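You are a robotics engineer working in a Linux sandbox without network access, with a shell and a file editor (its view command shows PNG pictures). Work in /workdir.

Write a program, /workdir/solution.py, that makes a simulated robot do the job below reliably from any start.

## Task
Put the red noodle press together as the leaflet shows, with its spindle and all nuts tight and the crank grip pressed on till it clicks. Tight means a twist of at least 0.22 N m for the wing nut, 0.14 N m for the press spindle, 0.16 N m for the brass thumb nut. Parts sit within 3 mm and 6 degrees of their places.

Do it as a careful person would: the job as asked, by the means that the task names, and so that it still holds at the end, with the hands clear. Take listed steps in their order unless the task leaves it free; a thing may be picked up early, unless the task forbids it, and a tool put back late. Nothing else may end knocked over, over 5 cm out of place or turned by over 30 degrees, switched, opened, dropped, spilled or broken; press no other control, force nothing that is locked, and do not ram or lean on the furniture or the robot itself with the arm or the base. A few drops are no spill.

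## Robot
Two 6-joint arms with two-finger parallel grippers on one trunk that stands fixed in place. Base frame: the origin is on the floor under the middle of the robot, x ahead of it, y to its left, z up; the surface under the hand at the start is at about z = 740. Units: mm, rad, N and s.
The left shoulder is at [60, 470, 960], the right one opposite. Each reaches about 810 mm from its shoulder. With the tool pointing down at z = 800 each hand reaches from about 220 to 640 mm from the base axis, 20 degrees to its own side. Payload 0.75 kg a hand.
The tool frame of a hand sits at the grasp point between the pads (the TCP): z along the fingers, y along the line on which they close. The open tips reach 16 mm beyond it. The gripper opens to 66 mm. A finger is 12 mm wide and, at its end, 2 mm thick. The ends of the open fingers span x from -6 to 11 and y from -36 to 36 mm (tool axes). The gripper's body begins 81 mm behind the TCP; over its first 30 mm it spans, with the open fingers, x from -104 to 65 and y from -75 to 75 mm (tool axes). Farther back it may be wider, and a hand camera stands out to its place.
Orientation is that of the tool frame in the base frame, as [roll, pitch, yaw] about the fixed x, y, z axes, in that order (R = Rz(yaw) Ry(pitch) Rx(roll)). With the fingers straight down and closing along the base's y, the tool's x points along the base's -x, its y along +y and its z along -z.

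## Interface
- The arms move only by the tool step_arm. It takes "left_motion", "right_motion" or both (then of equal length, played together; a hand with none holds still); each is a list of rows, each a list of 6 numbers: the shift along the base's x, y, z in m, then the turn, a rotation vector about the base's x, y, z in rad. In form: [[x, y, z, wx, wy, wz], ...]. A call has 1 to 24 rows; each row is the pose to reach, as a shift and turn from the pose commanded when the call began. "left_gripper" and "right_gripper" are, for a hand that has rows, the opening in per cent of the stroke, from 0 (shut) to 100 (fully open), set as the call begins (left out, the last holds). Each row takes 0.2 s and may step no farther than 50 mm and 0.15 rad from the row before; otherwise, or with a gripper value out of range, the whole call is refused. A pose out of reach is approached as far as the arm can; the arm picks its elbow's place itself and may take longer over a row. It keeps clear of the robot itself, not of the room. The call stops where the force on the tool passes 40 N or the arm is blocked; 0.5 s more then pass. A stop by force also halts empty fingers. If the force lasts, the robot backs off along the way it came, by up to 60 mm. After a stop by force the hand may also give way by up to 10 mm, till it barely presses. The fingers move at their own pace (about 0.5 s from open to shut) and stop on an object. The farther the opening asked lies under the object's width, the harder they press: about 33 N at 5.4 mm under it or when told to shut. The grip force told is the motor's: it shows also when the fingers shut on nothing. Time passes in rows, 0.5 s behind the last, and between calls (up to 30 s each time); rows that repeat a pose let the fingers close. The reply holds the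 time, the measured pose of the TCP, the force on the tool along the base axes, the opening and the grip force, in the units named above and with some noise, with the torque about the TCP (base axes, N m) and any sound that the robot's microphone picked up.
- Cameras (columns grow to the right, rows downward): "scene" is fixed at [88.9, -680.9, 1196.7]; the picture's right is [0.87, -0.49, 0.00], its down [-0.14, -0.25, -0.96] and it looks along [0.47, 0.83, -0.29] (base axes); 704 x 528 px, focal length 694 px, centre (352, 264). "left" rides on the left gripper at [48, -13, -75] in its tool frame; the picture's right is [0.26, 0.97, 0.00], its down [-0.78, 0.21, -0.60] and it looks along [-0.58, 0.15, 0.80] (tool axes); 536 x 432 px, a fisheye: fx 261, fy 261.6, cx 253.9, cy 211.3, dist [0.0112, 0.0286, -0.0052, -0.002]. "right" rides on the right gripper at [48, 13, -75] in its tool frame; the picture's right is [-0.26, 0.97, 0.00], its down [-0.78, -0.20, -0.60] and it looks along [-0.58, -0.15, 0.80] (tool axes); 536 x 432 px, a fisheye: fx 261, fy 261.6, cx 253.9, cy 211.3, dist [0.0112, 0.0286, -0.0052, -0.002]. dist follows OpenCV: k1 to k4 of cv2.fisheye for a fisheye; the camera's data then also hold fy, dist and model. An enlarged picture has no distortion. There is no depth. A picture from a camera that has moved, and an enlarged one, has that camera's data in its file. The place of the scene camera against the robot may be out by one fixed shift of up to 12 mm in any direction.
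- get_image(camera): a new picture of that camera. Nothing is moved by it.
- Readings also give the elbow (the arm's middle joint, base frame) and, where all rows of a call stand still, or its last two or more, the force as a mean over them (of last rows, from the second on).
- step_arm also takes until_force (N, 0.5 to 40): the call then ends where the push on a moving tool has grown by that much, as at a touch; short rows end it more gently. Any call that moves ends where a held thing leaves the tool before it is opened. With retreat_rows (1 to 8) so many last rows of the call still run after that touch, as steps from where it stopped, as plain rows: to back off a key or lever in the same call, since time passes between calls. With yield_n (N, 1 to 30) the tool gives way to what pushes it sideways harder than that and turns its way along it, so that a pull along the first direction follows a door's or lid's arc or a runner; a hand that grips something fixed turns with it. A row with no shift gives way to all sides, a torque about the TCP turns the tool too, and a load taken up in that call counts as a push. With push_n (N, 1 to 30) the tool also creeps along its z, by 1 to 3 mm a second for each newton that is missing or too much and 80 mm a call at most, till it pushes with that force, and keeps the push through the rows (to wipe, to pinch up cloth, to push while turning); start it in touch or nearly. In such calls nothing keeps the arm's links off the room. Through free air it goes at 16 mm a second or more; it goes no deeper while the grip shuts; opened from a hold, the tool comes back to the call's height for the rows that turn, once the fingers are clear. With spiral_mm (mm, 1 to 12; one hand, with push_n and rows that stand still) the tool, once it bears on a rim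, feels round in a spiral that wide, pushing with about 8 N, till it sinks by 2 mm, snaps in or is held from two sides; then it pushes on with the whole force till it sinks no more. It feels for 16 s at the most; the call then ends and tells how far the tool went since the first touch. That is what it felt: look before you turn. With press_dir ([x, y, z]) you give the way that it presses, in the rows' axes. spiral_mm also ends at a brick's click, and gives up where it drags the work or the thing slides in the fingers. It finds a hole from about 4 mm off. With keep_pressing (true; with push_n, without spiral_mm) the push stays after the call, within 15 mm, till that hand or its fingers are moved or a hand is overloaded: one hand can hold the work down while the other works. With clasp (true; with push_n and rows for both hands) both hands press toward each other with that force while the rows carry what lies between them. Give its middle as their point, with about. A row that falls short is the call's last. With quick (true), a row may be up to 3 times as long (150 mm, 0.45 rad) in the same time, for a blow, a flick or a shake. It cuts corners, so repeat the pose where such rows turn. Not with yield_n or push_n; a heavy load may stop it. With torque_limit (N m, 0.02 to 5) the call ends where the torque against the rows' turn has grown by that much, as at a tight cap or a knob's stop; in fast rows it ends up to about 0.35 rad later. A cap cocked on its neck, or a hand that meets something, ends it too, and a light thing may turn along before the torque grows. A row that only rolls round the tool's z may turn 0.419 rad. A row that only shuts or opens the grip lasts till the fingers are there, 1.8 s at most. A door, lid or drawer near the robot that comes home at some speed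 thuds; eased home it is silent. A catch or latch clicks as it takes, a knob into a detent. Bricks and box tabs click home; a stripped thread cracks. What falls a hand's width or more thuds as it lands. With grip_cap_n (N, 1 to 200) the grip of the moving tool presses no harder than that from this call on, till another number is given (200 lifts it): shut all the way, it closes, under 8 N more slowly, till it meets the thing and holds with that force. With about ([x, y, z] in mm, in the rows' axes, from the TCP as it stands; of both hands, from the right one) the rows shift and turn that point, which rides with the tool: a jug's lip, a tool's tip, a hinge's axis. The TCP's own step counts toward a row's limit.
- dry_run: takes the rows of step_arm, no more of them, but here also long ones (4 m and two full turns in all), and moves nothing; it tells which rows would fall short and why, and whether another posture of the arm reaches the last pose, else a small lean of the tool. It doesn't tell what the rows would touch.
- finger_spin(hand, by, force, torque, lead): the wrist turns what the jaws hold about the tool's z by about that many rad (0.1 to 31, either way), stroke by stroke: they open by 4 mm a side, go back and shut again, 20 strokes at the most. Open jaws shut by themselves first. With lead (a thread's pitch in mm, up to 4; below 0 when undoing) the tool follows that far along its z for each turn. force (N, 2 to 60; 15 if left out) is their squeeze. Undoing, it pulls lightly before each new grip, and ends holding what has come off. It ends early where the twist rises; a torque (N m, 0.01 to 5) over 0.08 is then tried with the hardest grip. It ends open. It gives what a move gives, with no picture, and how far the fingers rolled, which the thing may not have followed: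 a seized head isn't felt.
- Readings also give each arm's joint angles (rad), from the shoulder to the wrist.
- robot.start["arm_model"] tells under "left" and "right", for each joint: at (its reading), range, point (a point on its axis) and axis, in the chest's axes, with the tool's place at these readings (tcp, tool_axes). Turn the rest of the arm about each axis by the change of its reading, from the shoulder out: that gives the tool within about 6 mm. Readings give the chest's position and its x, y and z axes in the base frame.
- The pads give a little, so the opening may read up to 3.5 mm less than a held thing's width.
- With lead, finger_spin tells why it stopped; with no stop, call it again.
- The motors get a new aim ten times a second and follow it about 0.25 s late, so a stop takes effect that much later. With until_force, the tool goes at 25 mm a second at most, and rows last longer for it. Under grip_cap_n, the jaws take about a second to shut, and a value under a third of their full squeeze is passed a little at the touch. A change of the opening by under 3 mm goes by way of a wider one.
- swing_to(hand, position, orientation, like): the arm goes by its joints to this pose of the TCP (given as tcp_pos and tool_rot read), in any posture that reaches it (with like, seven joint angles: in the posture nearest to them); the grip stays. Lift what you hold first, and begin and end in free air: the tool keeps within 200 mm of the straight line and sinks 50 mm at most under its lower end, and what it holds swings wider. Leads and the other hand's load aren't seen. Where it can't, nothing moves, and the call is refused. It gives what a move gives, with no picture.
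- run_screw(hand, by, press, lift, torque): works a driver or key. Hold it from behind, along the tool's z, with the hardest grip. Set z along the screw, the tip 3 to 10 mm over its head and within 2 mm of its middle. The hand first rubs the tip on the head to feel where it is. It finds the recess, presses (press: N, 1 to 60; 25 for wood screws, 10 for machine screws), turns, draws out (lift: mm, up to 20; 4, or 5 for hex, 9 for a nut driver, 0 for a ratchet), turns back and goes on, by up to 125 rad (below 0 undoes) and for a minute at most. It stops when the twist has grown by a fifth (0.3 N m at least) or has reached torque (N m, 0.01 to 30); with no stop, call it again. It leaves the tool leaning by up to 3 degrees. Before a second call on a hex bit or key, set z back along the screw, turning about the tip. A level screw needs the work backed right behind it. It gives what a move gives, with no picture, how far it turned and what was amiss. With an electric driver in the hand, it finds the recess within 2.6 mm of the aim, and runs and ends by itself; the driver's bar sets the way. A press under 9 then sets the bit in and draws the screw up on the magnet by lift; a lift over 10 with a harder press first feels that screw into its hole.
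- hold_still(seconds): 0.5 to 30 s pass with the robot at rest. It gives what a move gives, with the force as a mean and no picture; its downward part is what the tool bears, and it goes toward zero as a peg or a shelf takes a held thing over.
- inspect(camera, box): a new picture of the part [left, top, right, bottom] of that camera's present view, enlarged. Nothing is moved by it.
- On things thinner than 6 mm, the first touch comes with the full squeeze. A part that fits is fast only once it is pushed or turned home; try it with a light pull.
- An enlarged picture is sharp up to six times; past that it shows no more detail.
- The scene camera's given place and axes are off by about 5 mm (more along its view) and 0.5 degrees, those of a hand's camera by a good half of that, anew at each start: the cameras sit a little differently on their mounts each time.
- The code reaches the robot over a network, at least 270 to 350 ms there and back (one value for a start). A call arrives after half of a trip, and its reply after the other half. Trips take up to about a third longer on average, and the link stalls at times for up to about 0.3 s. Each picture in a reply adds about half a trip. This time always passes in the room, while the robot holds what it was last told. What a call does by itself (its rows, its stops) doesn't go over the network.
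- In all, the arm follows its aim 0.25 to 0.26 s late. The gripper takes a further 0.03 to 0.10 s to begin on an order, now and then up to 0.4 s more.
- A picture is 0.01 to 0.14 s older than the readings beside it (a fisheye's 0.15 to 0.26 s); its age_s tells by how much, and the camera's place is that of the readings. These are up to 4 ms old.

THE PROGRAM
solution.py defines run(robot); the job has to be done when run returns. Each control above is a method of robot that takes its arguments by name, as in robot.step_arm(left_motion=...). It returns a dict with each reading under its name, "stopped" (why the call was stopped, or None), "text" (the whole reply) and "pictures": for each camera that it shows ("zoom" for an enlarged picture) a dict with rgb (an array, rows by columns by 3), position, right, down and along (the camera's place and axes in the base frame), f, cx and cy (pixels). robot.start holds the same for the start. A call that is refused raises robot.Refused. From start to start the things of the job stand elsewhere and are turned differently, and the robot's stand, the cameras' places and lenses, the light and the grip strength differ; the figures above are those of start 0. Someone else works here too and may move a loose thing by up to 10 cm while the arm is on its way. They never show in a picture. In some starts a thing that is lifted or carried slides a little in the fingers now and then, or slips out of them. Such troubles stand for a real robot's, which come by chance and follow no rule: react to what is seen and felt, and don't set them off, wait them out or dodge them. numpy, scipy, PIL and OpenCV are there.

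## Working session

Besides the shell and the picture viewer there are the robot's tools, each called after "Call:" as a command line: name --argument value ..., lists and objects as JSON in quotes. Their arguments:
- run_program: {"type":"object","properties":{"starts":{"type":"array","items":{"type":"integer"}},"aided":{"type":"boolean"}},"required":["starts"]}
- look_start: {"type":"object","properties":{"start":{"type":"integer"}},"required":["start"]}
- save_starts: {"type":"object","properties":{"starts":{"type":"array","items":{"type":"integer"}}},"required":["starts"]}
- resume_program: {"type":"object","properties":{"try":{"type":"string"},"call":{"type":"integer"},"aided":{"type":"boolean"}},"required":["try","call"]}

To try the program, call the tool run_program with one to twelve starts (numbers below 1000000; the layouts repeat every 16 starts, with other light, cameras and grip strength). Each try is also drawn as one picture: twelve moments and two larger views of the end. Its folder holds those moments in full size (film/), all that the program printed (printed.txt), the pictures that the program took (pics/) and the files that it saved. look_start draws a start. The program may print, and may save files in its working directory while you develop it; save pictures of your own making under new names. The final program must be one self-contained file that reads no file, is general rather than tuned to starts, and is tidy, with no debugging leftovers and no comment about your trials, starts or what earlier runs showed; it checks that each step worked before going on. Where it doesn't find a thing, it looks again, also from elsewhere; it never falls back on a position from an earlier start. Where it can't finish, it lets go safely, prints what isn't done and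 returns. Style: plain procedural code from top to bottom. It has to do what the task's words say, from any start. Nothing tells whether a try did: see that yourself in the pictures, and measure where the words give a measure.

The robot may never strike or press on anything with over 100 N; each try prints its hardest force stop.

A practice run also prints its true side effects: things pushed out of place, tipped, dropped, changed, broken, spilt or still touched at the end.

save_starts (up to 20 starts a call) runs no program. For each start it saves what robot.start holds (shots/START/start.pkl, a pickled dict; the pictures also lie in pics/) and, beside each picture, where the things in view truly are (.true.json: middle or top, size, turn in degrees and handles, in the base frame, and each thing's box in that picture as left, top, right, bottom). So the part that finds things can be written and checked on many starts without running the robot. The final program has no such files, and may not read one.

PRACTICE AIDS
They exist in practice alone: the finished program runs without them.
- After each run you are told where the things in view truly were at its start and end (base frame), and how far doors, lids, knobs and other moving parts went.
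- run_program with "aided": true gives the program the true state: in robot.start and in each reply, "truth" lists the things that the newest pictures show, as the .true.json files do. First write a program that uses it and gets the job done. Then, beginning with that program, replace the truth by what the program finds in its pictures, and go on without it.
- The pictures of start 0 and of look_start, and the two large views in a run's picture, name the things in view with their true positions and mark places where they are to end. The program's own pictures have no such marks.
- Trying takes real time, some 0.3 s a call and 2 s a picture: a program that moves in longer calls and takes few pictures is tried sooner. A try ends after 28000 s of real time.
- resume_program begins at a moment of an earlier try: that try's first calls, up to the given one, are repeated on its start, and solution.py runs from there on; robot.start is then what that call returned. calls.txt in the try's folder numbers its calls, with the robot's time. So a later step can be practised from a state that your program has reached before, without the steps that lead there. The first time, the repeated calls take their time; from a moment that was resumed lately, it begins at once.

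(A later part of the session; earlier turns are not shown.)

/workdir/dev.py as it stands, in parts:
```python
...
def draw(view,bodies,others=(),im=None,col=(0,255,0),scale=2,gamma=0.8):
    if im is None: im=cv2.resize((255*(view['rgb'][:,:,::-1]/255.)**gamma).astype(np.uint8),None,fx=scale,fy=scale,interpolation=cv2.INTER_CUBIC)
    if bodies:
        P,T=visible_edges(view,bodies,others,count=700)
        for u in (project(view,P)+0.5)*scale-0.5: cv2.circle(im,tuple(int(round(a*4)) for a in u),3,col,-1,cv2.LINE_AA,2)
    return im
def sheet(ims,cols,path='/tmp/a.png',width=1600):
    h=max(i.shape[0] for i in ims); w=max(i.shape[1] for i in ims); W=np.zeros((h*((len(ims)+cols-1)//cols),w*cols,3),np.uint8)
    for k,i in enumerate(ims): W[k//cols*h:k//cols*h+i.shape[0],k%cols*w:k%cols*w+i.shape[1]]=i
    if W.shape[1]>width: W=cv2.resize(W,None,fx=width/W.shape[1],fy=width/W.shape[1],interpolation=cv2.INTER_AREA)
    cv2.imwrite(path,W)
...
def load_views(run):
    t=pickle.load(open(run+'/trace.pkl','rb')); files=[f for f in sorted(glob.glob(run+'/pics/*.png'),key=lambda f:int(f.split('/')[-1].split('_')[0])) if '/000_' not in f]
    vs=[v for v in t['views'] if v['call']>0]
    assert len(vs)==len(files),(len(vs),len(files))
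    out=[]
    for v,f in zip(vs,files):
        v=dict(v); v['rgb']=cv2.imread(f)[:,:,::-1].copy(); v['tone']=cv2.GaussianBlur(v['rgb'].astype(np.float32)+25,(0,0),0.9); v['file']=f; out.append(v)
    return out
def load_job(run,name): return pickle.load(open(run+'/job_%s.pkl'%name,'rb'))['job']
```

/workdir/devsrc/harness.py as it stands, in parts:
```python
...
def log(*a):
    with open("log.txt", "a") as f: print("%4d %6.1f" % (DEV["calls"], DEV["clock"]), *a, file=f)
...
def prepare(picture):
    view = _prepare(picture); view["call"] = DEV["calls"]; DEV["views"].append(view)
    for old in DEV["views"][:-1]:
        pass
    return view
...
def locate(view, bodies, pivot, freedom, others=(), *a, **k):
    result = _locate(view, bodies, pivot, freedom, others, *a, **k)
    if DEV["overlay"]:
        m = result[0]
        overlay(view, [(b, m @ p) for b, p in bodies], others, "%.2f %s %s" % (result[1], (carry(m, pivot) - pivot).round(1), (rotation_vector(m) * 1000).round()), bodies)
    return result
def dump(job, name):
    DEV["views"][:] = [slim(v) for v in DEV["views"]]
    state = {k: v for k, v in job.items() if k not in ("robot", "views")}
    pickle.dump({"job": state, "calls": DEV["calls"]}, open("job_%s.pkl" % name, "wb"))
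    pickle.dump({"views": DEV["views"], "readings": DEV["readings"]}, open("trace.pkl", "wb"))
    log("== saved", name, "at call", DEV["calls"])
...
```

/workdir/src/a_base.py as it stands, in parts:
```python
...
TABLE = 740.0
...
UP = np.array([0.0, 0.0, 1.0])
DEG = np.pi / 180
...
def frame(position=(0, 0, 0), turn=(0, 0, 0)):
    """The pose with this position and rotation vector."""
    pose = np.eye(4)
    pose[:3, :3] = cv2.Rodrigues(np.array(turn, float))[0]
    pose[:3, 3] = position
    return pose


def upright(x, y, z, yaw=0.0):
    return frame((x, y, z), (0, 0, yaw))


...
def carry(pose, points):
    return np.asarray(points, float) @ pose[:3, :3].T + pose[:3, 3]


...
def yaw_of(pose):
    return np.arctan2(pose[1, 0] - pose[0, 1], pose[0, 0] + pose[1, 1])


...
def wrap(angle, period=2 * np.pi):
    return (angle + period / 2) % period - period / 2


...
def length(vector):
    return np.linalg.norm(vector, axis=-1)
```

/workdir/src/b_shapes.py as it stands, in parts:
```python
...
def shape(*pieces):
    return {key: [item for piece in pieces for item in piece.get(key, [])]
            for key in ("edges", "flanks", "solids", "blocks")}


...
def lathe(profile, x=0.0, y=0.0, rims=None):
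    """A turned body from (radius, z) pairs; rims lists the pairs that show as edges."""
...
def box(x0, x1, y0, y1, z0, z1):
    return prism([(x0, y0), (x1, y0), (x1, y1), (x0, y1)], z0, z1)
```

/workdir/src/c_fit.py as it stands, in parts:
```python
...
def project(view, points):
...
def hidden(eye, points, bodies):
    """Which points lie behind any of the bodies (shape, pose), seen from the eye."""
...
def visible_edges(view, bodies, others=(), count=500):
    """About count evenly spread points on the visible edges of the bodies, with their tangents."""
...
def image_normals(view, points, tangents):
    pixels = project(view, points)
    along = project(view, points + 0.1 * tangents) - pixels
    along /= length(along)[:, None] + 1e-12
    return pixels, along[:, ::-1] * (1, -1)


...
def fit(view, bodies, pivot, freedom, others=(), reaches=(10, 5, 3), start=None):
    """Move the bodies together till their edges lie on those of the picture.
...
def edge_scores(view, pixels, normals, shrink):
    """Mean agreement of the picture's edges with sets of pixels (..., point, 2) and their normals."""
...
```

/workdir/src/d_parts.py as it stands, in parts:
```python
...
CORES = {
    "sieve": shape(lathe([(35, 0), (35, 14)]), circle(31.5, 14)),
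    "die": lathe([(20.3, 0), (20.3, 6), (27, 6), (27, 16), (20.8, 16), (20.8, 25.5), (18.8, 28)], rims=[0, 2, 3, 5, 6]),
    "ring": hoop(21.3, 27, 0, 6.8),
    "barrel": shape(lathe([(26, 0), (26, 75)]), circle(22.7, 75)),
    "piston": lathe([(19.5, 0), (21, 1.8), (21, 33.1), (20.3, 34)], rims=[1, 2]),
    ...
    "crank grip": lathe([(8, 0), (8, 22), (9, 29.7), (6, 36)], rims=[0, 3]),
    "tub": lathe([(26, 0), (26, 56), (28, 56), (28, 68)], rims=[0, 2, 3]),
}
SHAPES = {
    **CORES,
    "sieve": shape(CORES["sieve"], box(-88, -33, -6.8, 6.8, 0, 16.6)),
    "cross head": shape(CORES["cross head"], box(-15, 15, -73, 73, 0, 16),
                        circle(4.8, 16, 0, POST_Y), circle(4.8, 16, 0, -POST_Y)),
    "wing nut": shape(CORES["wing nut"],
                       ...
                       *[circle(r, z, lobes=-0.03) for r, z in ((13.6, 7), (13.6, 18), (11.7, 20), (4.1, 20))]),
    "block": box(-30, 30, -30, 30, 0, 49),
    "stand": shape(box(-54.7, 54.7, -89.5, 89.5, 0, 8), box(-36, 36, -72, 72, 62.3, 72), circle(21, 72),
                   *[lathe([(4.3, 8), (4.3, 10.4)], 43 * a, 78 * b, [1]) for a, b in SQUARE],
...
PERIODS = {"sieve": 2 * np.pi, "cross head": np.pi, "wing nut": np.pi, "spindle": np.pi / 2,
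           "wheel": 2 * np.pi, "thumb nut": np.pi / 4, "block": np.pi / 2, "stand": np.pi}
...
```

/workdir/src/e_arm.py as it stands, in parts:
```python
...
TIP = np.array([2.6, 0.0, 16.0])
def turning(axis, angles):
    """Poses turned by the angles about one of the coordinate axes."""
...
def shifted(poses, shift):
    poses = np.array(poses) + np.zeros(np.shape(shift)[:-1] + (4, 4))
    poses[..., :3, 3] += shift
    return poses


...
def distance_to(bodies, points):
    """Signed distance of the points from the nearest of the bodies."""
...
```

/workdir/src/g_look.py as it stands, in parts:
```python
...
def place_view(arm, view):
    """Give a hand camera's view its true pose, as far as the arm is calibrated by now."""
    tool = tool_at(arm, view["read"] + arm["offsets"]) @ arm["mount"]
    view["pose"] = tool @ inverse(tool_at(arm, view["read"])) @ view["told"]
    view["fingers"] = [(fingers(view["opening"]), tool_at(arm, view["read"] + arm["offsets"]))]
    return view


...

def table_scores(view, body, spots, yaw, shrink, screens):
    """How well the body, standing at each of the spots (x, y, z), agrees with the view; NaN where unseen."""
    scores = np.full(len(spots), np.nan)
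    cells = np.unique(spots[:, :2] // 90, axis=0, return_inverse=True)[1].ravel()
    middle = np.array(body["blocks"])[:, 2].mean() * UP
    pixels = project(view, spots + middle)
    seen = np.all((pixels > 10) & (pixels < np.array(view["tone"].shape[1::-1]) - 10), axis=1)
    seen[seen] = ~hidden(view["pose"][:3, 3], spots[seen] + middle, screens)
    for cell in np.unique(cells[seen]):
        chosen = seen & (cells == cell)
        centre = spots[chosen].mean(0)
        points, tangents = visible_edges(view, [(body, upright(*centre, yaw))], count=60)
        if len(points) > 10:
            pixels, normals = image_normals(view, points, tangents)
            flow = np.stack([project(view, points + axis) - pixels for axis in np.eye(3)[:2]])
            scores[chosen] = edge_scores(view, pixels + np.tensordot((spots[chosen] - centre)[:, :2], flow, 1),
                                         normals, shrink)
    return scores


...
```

View /tmp/a.png

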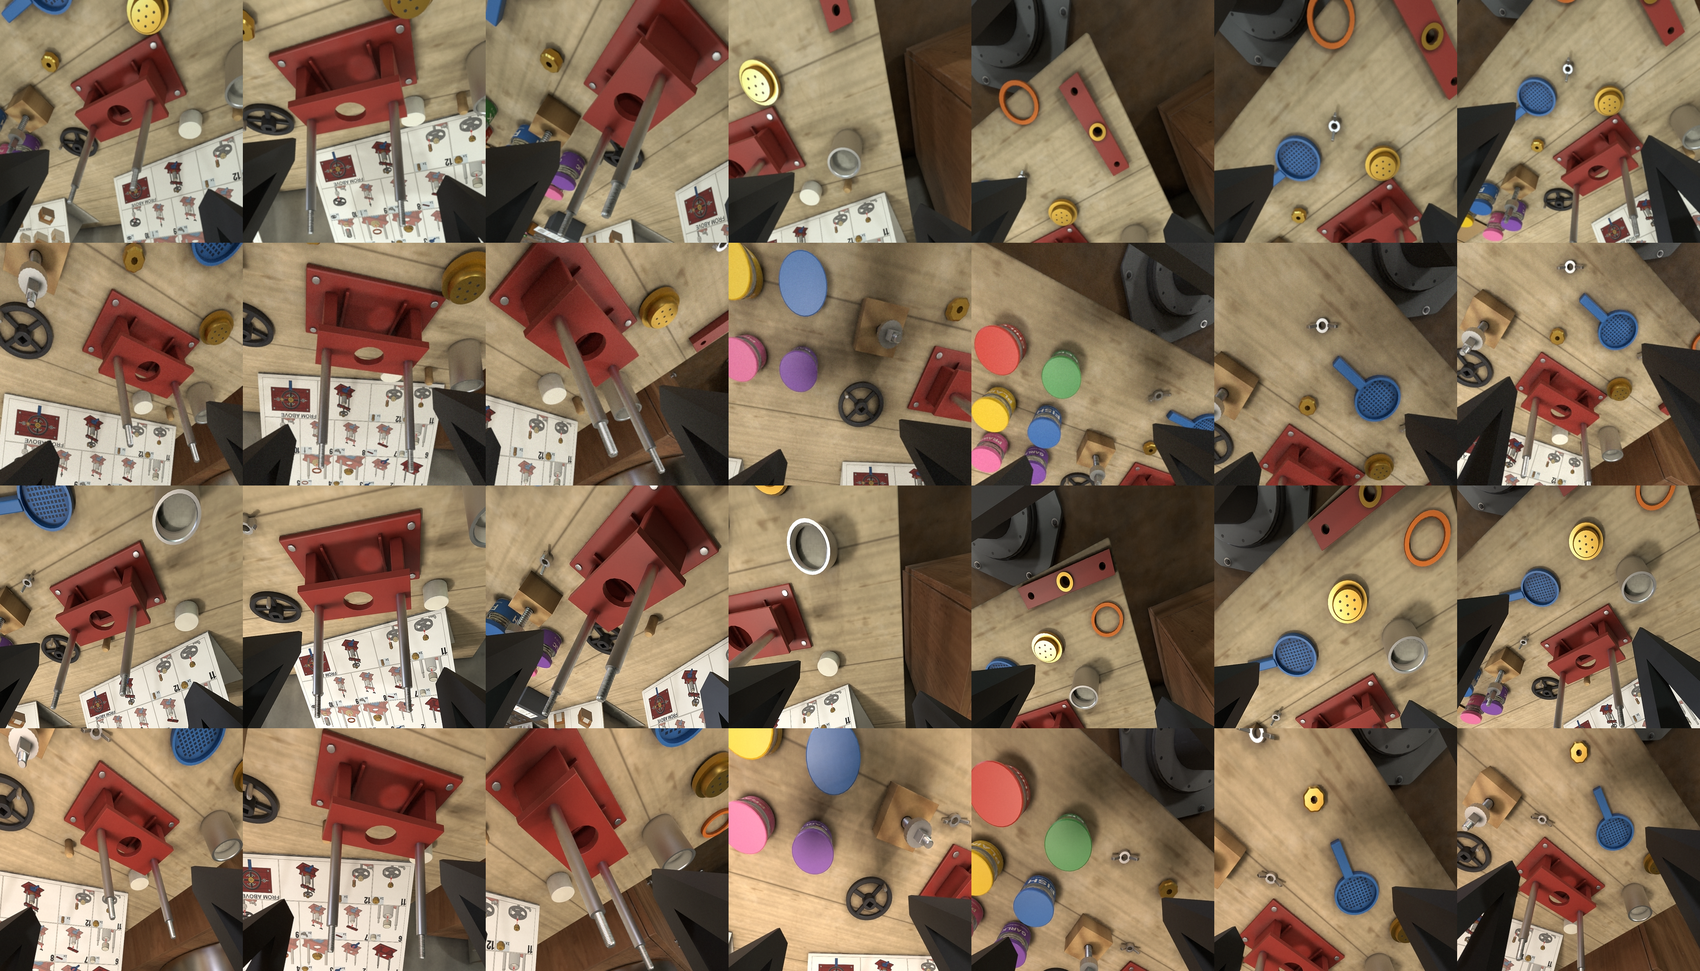

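```bash
cd /workdir
python3 - <<'EOF'
p='/workdir/src/g_look.py'; s=open(p).read()
a=s.index('def table_scores'); 
rest=s[a:]; s=s[:a].rstrip()+'\n\n\n'
open(p,'w').write(s)
open('/workdir/src/h_survey.py','w').write('''# ---------------------------------------------------------------- finding things on the table

def table_grid(x0, x1, y0, y1, step):
    return np.stack(np.meshgrid(np.arange(x0, x1, step), np.arange(y0, y1, step), TABLE), -1).reshape(-1, 3)


def in_sight(view, points, screens):
    pixels = project(view, points)
    seen = np.all((pixels > 10) & (pixels < np.array(view["tone"].shape[1::-1]) - 10), axis=1)
    seen[seen] = ~hidden(view["pose"][:3, 3], points[seen], view.get("fingers", []) + screens)
    return seen


def middle_of(body):
    blocks = np.array(body["blocks"])
    return UP * ((blocks[:, 2] - blocks[:, 5]).min() + (blocks[:, 2] + blocks[:, 5]).max()) / 2


def table_scores(view, body, spots, turn, screens):
    """How well the body, so turned and moved to each of the spots, agrees with the view; NaN where unseen."""
    scores = np.full(len(spots), np.nan)
    cells = np.unique(spots[:, :2] // 120 @ (1, 100), return_inverse=True)[1]
    seen = in_sight(view, spots + carry(turn, middle_of(body)), screens)
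    for cell in np.unique(cells[seen]):
        chosen = seen & (cells == cell)
        centre = spots[chosen].mean(0)
        points, tangents = visible_edges(view, [(body, shifted(turn, centre))], count=45)
        if len(points) > 10:
            pixels = project(view, points + (spots[chosen] - centre)[:, None])
            shrink = int(np.clip(3.0 * view["f"] / length(centre - view["pose"][:3, 3]), 2, 8))
            scores[chosen] = edge_scores(view, pixels, image_normals(view, points, tangents)[1], shrink)
    return scores


def find_stand(job):
    """Find the stand roughly from the scene camera."""
    view = prepare(job["robot"].start["pictures"]["scene"])
    spots = table_grid(300, 760, -400, 450, 5.0)
    trials = []
    for yaw in np.arange(-30, 31, 6) * DEG:
        scores = np.nan_to_num(table_scores(view, SHAPES["stand"], spots, turning(2, yaw), []))
        trials.append((scores.max(), upright(*spots[scores.argmax()], yaw)))
    results = []
    for _, pose in sorted(trials, key=lambda trial: -trial[0])[:4]:
        motion, share, _ = locate(view, [(SHAPES["stand"], pose)], pose[:3, 3], np.diag([6, 6, 6, 0.01, 0.01, 0.05]))
        results.append((share, motion @ pose))
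    share, pose = max(results, key=lambda result: result[0])
    job["things"]["stand"] = upright(*pose[:2, 3], TABLE, yaw_of(pose))
    return share


def likely_spots(views, kind, spots, screens, count):
    """The spots where the views agree best with the thing's core."""
    best = np.zeros(len(spots))
    for yaw in np.arange(0, 90, 18) * DEG if kind == "block" else [0]:
        scores = np.array([table_scores(view, CORES[kind], spots, turning(2, yaw), screens) for view in views])
        best = np.maximum(best, np.nansum(scores, 0) / (np.isfinite(scores).sum(0) + 0.7))
    found = []
    while len(found) < count and best.max() > 0.17:
        found.append(spots[best.argmax()])
        best[length(spots - found[-1]) < 20] = 0
    return found


def best_yaw(views, body, pose, period, others=()):
    """The pose turned about its own axis so that the body agrees best with the views."""
    size = length(np.concatenate(body["edges"])[:, :2]).max()
    poses = pose @ turning(2, np.arange(0, period, min(5 / size, period / 6)))
    scores = np.zeros(len(poses))
    for view in views:
        shrink = int(np.clip(2.0 * view["f"] / length(pose[:3, 3] - view["pose"][:3, 3]), 2, 10))
        for index, trial in enumerate(poses):
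            points, tangents = visible_edges(view, [(body, trial)], list(others) + view.get("fingers", []), 150)
            if len(points) > 10:
                scores[index] += edge_scores(view, *image_normals(view, points, tangents), shrink)
    return poses[scores.argmax()]


def tint(view, body, pose):
    """The thing's brightness and colour against the table round it, as logarithms."""
    reach = length(np.concatenate(body["edges"])[:, :2]).max() + 2 * middle_of(body)[2] + 10
    spots = table_grid(-reach, reach, -reach, reach, reach / 25) + pose[:3, 3] * (1, 1, 0)
    spots = spots[in_sight(view, spots, [])]
    covered = hidden(view["pose"][:3, 3], spots, [(body, pose)])
    if not 3 < covered.sum() < len(spots):
        return np.zeros(3)
    column, row = project(view, spots).round().astype(int).T
    red, green, blue = np.log(view["tone"][row, column]).T
    colours = np.c_[green, red - green, blue - green]
    return np.median(colours[covered], 0) - np.median(colours[~covered], 0)


def examine(views, kind, spot, screens):
    """Fit the whole thing at the spot in the nearest views; returns how well it fits, and its pose."""
    body, pose = SHAPES[kind], frame(spot)
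    marks = np.concatenate(CORES[kind]["edges"])[::12, :3] + spot
    seen = [(in_sight(view, marks, screens).mean() ** 3 * view["f"] / length(spot - view["pose"][:3, 3]), index)
            for index, view in enumerate(views)]
    chosen = [views[index] for worth, index in sorted(seen)[::-1][:3] if worth > 0.3 * max(seen)[0]]
    if not chosen:
        return 0.0, np.zeros(3), pose
    if kind in PERIODS:
        pose = best_yaw(chosen[:2], body, pose, PERIODS[kind], screens)
    freedom = np.diag([2.5, 2.5, 1.5, 0, 0, 0.08])[[0, 1, 2, 5]]
    shares, tints, places = [], [], []
    for view in chosen:
        motion, share, _ = fit(view, [(body, pose)], spot, freedom, screens + view.get("fingers", []), (9, 5, 3))
        shares.append(share)
        tints.append(tint(view, body, motion @ pose))
        places.append(np.r_[carry(motion, spot)[:2], TABLE, yaw_of(pose) + yaw_of(motion)])
    return np.mean(shares), np.mean(tints, 0), upright(*np.average(places, 0, np.array(shares) ** 4 + 1e-9))


''')
p='/workdir/src/d_parts.py'; s=open(p).read()
s=s.replace('''    "tub": lathe([(26, 0), (26, 56), (28, 56), (28, 68)], rims=[0, 2, 3]),
''','''    "tub": lathe([(26, 0), (26, 56), (28, 56), (28, 68)], rims=[0, 2, 3]),
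    "block": box(-30, 30, -30, 30, 0, 49),
''').replace('''    "block": box(-30, 30, -30, 30, 0, 49),
    "stand"''','''    "stand"''')
open(p,'w').write(s)
EOF
cat >> dev.py <<'EOF'
def truth_of(start):
    T={}
    for f in glob.glob('/workdir/shots/%d/pics/*.true.json'%(start%16)):
        for t in json.load(open(f))['things']: T[(t['name'],tuple(t['centre']))]=t
    out={}
    for t in T.values():
        k=[k for k in ('sieve','noodle die','ring','barrel','piston','cross head','wing nut','spindle','wheel','thumb nut','crank grip','tub') if k in t['name']]
        if not k: continue
        k=k[0].replace('noodle ',''); out.setdefault(k,[]).append(t)
    return out
EOF
cat > /tmp/t.py <<'EOF'
exec(open('/workdir/dev.py').read())
R=[]
for start in map(int,sys.argv[1:]):
    run='/workdir/runs/008_start%d'%start; job=load_job(run,'cal'); tr=truth_of(start); tr['block']=tr['spindle']
    views=[place_view(job['arms'][v['hand']],dict(v)) for v in load_views(run)]
    stand=job['things']['stand']; gauge=stand[:2,3]-(np.array(tr['spindle'][0]['centre'][:2])+(60.5,195.2))
    spots=table_grid(stand[0,3]-310,stand[0,3]+170,stand[1,3]-430,stand[1,3]+290,4.0)
    screens=[(SHAPES['stand'],stand)]; spots=spots[distance_to(screens,spots+4*UP)>5]
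    t0=time.time(); print(start,len(views),gauge)
    for kind in CORES:
        if kind=='spindle': continue
        P=np.array([np.array(t['centre'][:2])+gauge for t in tr[kind]]); out=[]
        for sp in likely_spots(views,kind,spots,screens,8 if kind in('tub','wing nut') else 5):
            q,c,pose=examine(views,kind,sp,screens); d=length(P-carry(pose,(-26.5*(kind=='sieve'),0,0))[:2]); ok=d.min()<10
            out.append('%.2f%s'%(q,'*%.0f'%d.min() if ok else '')); R.append((start,kind,ok,q,c,pose,tr[kind][d.argmin()]['yaw']))
        print('  %-11s'%kind,' '.join(out))
    print(time.time()-t0)
pickle.dump(R,open('/tmp/R%s.pkl'%sys.argv[1],'wb'))
EOF
export OMP_NUM_THREADS=1 OPENBLAS_NUM_THREADS=1; (python3 /tmp/t.py 17 18 19 21 > /tmp/o1 2>&1 &  python3 /tmp/t.py 22 23 24 25 > /tmp/o2 2>&1; wait); paste <(cut -c1-75 /tmp/o1 | awk '{printf "%-76s\n",$0}') /tmp/o2
```

```text
17 14 [ 1.87 -7.69]                                                         	22 14 [-5.29  0.94]
  sieve       0.73*3 0.41 0.23 0.37 0.34                                    	  sieve       0.78*1 0.23 0.38 0.36 0.22
  die         0.61*3 0.42 0.48 0.36 0.45                                    	  die         0.74*2 0.40 0.48 0.48 0.32
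  ring        0.69*4 0.31 0.45 0.40 0.36                                    	  ring        0.73*1 0.51 0.48 0.51 0.39
  barrel      0.60*4 0.39 0.39 0.30 0.29                                    	  barrel      0.70*0 0.29 0.34 0.36 0.23
  piston      0.73*2 0.39 0.43 0.46 0.43                                    	  piston      0.44 0.73*2 0.62 0.48 0.32
  cross head  0.62*5 0.32 0.13 0.28 0.21                                    	  cross head  0.83*1 0.24 0.35 0.30 0.18
  wing nut    0.65*3 0.20 0.46*3 0.35 0.24 0.34 0.32 0.25                   	  wing nut    0.25 0.71*1 0.58*1 0.25 0.27 0.16 0.35 0.10
  wheel       0.67*2 0.32 0.20 0.29 0.25                                    	  wheel       0.69*2 0.31 0.30 0.16 0.20
  thumb nut   0.63*2 0.36 0.27 0.38 0.18                                    	  thumb nut   0.66*1 0.46 0.27 0.51 0.30
  crank grip  0.65*3 0.38 0.48 0.47 0.25                                    	  crank grip  0.47 0.36 0.72*2 0.36 0.26
  tub         0.62*5 0.61*5 0.55 0.56*2 0.53 0.47*5 0.28 0.36               	  tub         0.58 0.38 0.57*2 0.56 0.55*2 0.61*1 0.25 0.24
  block       0.54*4 0.41 0.34 0.36 0.31                                    	  block       0.48*0 0.51 0.34 0.42 0.30
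36.54223871231079                                                           	34.46235775947571
18 14 [ 1.99 -5.55]                                                         	23 14 [ 1.59 -2.55]
  sieve       0.76*3 0.22 0.35 0.24 0.35                                    	  sieve       0.68*2 0.25 0.29 0.34 0.40
  die         0.71*4 0.38 0.33 0.46 0.33                                    	  die         0.58*0 0.48 0.41 0.46 0.43
  ring        0.77*3 0.54 0.48 0.29 0.32                                    	  ring        0.74*0 0.40 0.41 0.41 0.19
  barrel      0.54*3 0.33 0.33 0.35 0.28                                    	  barrel      0.57 0.62*1 0.31 0.19 0.20
  piston      0.72*4 0.45 0.27 0.29 0.43                                    	  piston      0.79*1 0.35 0.40 0.49 0.24
  cross head  0.63*5 0.27 0.24 0.18 0.17                                    	  cross head  0.71*1 0.23 0.15 0.20 0.32
  wing nut    0.28 0.67*4 0.51*1 0.28 0.16 0.32 0.29 0.22                   	  wing nut    0.32 0.26 0.55*1 0.62*2 0.23 0.20 0.34 0.35
  wheel       0.69*2 0.31 0.19 0.16 0.29                                    	  wheel       0.70*1 0.29 0.19 0.18 0.20
  thumb nut   0.40 0.71*2 0.49 0.25 0.28                                    	  thumb nut   0.45 0.67*1 0.28 0.21 0.39
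  crank grip  0.69*1 0.40 0.44 0.40 0.30                                    	  crank grip  0.51 0.66*1 0.39 0.26 0.19
  tub         0.59 0.62*4 0.31 0.58*4 0.57*4 0.56 0.41 0.21                 	  tub         0.44 0.57 0.46*2 0.50*1 0.56 0.60*2 0.49*2 0.17
  block       0.50*4 0.54 0.27 0.27 0.22                                    	  block       0.51*2 0.56 0.27 0.37 0.25
37.103928089141846                                                          	35.89946746826172
19 14 [-1.21  0.1 ]                                                         	24 14 [2.71 0.56]
  sieve       0.76*1 0.27 0.40 0.37 0.22                                    	  sieve       0.75*2 0.22 0.33 0.23 0.39
  die         0.70*1 0.38 0.28 0.46 0.29                                    	  die         0.73*1 0.33 0.39 0.51 0.41
  ring        0.73*1 0.60 0.44 0.30 0.47                                    	  ring        0.76*1 0.64 0.46 0.45 0.38
  barrel      0.75*1 0.31 0.35 0.25 0.32                                    	  barrel      0.31 0.59*2 0.24 0.37 0.22
  piston      0.45 0.74*1 0.37 0.36 0.50                                    	  piston      0.59 0.70*2 0.35 0.43 0.35
  cross head  0.75*1 0.33 0.19 0.29 0.33                                    	  cross head  0.77*2 0.19 0.36 0.34 0.21
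  wing nut    0.69*1 0.53*1 0.28 0.20 0.32 0.38 0.32 0.36                   	  wing nut    0.58*1 0.23 0.35 0.13 0.26 0.17 0.11 0.13
  wheel       0.71*1 0.31 0.18 0.24 0.26                                    	  wheel       0.73*1 0.32 0.20 0.27 0.31
  thumb nut   0.68*1 0.48 0.41 0.30 0.29                                    	  thumb nut   0.67*1 0.46 0.52 0.26 0.22
  crank grip  0.67*1 0.33 0.48 0.39 0.31                                    	  crank grip  0.68*1 0.27 0.35 0.33 0.30
  tub         0.49 0.59*0 0.58 0.35 0.30 0.57*0 0.46*3 0.47*1               	  tub         0.57*1 0.35 0.61 0.40 0.60*1 0.50*4 0.52 0.24
  block       0.57*1 0.32 0.34 0.48 0.34                                    	  block       0.51*1 0.26 0.26 0.27 0.23
34.14750647544861                                                           	36.29418063163757
21 14 [1.04 1.65]                                                           	25 14 [ 2.47 -2.66]
  sieve       0.76*1 0.24 0.39 0.35 0.28                                    	  sieve       0.65*2 0.32 0.25 0.24 0.33
  die         0.73*1 0.33 0.47 0.29 0.33                                    	  die         0.60*2 0.49 0.42 0.35 0.33
  ring        0.78*2 0.55 0.45 0.32 0.26                                    	  ring        0.74*1 0.40 0.46 0.47 0.38
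  barrel      0.63*2 0.43 0.36 0.35 0.20                                    	  barrel      0.62*3 0.23 0.39 0.24 0.11
  piston      0.54 0.70*1 0.28 0.45 0.22                                    	  piston      0.42 0.77*2 0.49 0.21 0.31
  cross head  0.70*0 0.31 0.32 0.21 0.30                                    	  cross head  0.74*3 0.20 0.27 0.35 0.23
  wing nut    0.62*1 0.33 0.29 0.63*0 0.17 0.22 0.31 0.22                   	  wing nut    0.23 0.54*1 0.28 0.25 0.17 0.34 0.31 0.26
  wheel       0.65*2 0.33 0.18 0.18 0.24                                    	  wheel       0.65*1 0.29 0.18 0.16 0.17
  thumb nut   0.42 0.67*1 0.20 0.32 0.30                                    	  thumb nut   0.73*1 0.38 0.48 0.33 0.19
  crank grip  0.64*1 0.33 0.45 0.38 0.40                                    	  crank grip  0.31 0.39 0.54*1 0.33 0.22
  tub         0.45 0.58 0.62*2 0.33 0.53*3 0.56*3 0.47 0.48*2               	  tub         0.57 0.58*3 0.46 0.46*1 0.57*2 0.26 0.22 0.38
  block       0.43*1 0.54 0.29 0.42 0.29                                    	  block       0.51*1 0.30 0.27 0.25 0.25
36.593586921691895                                                          	37.871105909347534
```

```bash
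cd /workdir; cat > /tmp/t.py <<'EOF'
exec(open('/workdir/dev.py').read())
R=pickle.load(open('/tmp/R17.pkl','rb'))+pickle.load(open('/tmp/R22.pkl','rb'))
for kind in CORES:
    c=np.array([r[4] for r in R if r[1]==kind and r[2]])
    if len(c): print('%-11s'%kind,c.mean(0),c.std(0),'yaw',[int(round(wrap(yaw_of(r[5])/DEG-r[6],PERIODS[kind]/DEG))) for r in R if r[1]==kind and r[2]] if kind in PERIODS else '')
for r in R:
    if not r[2] and r[3]>0.5 and r[1]!='tub': print(r[0],r[1],round(r[3],2),r[4],r[5][:2,3])
ims=[]
def crop(v,im,p,rad,scale=2):
    u=project(v,p)*scale; h=rad*v['f']/length(p-v['pose'][:3,3])*scale
    M=np.array([[130/h,0,130-u[0]*130/h],[0,130/h,130-u[1]*130/h]]); return cv2.warpAffine(im,M,(260,260),flags=cv2.INTER_CUBIC)
for start,kind,ti in ((24,'wing nut',None),(25,'wing nut',None),(21,'block',0)):
    run='/workdir/runs/008_start%d'%start; job=load_job(run,'cal'); tr=truth_of(start); tr['block']=tr['spindle']
    views=[place_view(job['arms'][v['hand']],dict(v)) for v in load_views(run)]
    stand=job['things']['stand']; gauge=stand[:2,3]-(np.array(tr['spindle'][0]['centre'][:2])+(60.5,195.2))
    for t in tr[kind]:
        p=np.r_[np.array(t['centre'][:2])+gauge,TABLE]
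        if kind!='block' and any(r[0]==start and r[1]==kind and r[2] and length(r[5][:3,3]-p)<10 for r in R): continue
        print(start,p-stand[:3,3])
        for v in views:
            if in_sight(v,p[None]+10*UP,[(SHAPES['stand'],stand)])[0]:
                B=[(SHAPES[kind],upright(*p,t['yaw']*DEG))]+([(SHAPES['spindle'],upright(*(p+4*UP)))] if kind=='block' else [])
                ims.append(crop(v,draw(v,B if kind=='block' else None),p+(50 if kind=='block' else 10)*UP,80 if kind=='block' else 35))
sheet(ims,7,width=1820)
EOF
python3 /tmp/t.py
```

```text
sieve       [-0.38 -0.4   0.51] [0.03 0.03 0.02] yaw [89, 89, 90, 90, 90, 89, 90, 91]
die         [ 0.11  0.06 -0.36] [0.22 0.05 0.09] yaw 
ring        [-0.25  0.4  -0.36] [0.11 0.02 0.02] yaw 
barrel      [-0.13 -0.04  0.07] [0.06 0.03 0.03] yaw 
piston      [ 0.32 -0.09  0.12] [0.08 0.02 0.01] yaw 
cross head  [-0.54  0.47  0.11] [0.21 0.08 0.02] yaw [89, 89, 90, -90, 90, 90, 90, -90]
wing nut    [-0.19 -0.05  0.1 ] [0.12 0.04 0.06] yaw [-1, -14, 0, -8, -1, -7, -2, 0, 0, -3, -2, -1, 4, 0]
wheel       [-0.8  -0.06  0.15] [0.05 0.03 0.03] yaw [-1, -1, 0, 180, 91, 0, 0, 0]
thumb nut   [-0.19  0.1  -0.41] [0.13 0.03 0.08] yaw [4, 0, -5, 2, 2, -3, 6, 2]
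crank grip  [-0.27  0.07 -0.13] [0.13 0.01 0.07] yaw 
tub         [ 0.04 -0.07  0.08] [0.19 0.38 0.35] yaw 
block       [-0.16  0.08 -0.11] [0.06 0.01 0.05] yaw [0, -1, 0, 1, 1, 0, 0, 0]
18 ring 0.54 [ 0.24  0.03 -0.31] [319.21 185.27]
18 block 0.54 [ 0.61 -0.05  0.  ] [272.01 317.22]
19 ring 0.6 [ 0.26  0.02 -0.3 ] [308.07 104.08]
19 piston 0.5 [-0.34 -0.33  0.48] [305.71  12.13]
21 ring 0.55 [ 0.14  0.05 -0.27] [321.07 217.61]
21 piston 0.54 [ 0.18  0.04 -0.29] [319.51 223.46]
21 block 0.54 [ 0.67 -0.05  0.  ] [267.03 320.08]
22 ring 0.51 [ 0.27  0.01 -0.27] [332.92 188.6 ]
22 ring 0.51 [-0.13 -0.12  0.08] [360.5   76.34]
22 piston 0.62 [ 0.35 -0.   -0.25] [331.55 192.99]
22 thumb nut 0.51 [-0.39 -0.06  0.09] [ 589.14 -103.65]
22 block 0.51 [ 0.33 -0.03  0.04] [260.8  318.78]
23 barrel 0.57 [-0.48 -0.44  0.53] [299.54  16.76]
23 crank grip 0.51 [-0.39  0.1  -0.21] [307.18 253.27]
23 block 0.56 [ 0.45 -0.04  0.01] [268.55 316.76]
24 die 0.51 [-0.36 -0.38  0.5 ] [309.16 182.81]
24 ring 0.64 [ 0.24  0.04 -0.34] [312.78 284.34]
24 piston 0.59 [ 0.31  0.03 -0.32] [312.76 284.47]
24 thumb nut 0.52 [-0.24 -0.05  0.09] [596.33 -20.2 ]
24 [ 84.5 -12.2   0. ]
25 [-222.5 -130.2    0. ]
21 [ -60.5 -195.2    0. ]
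```

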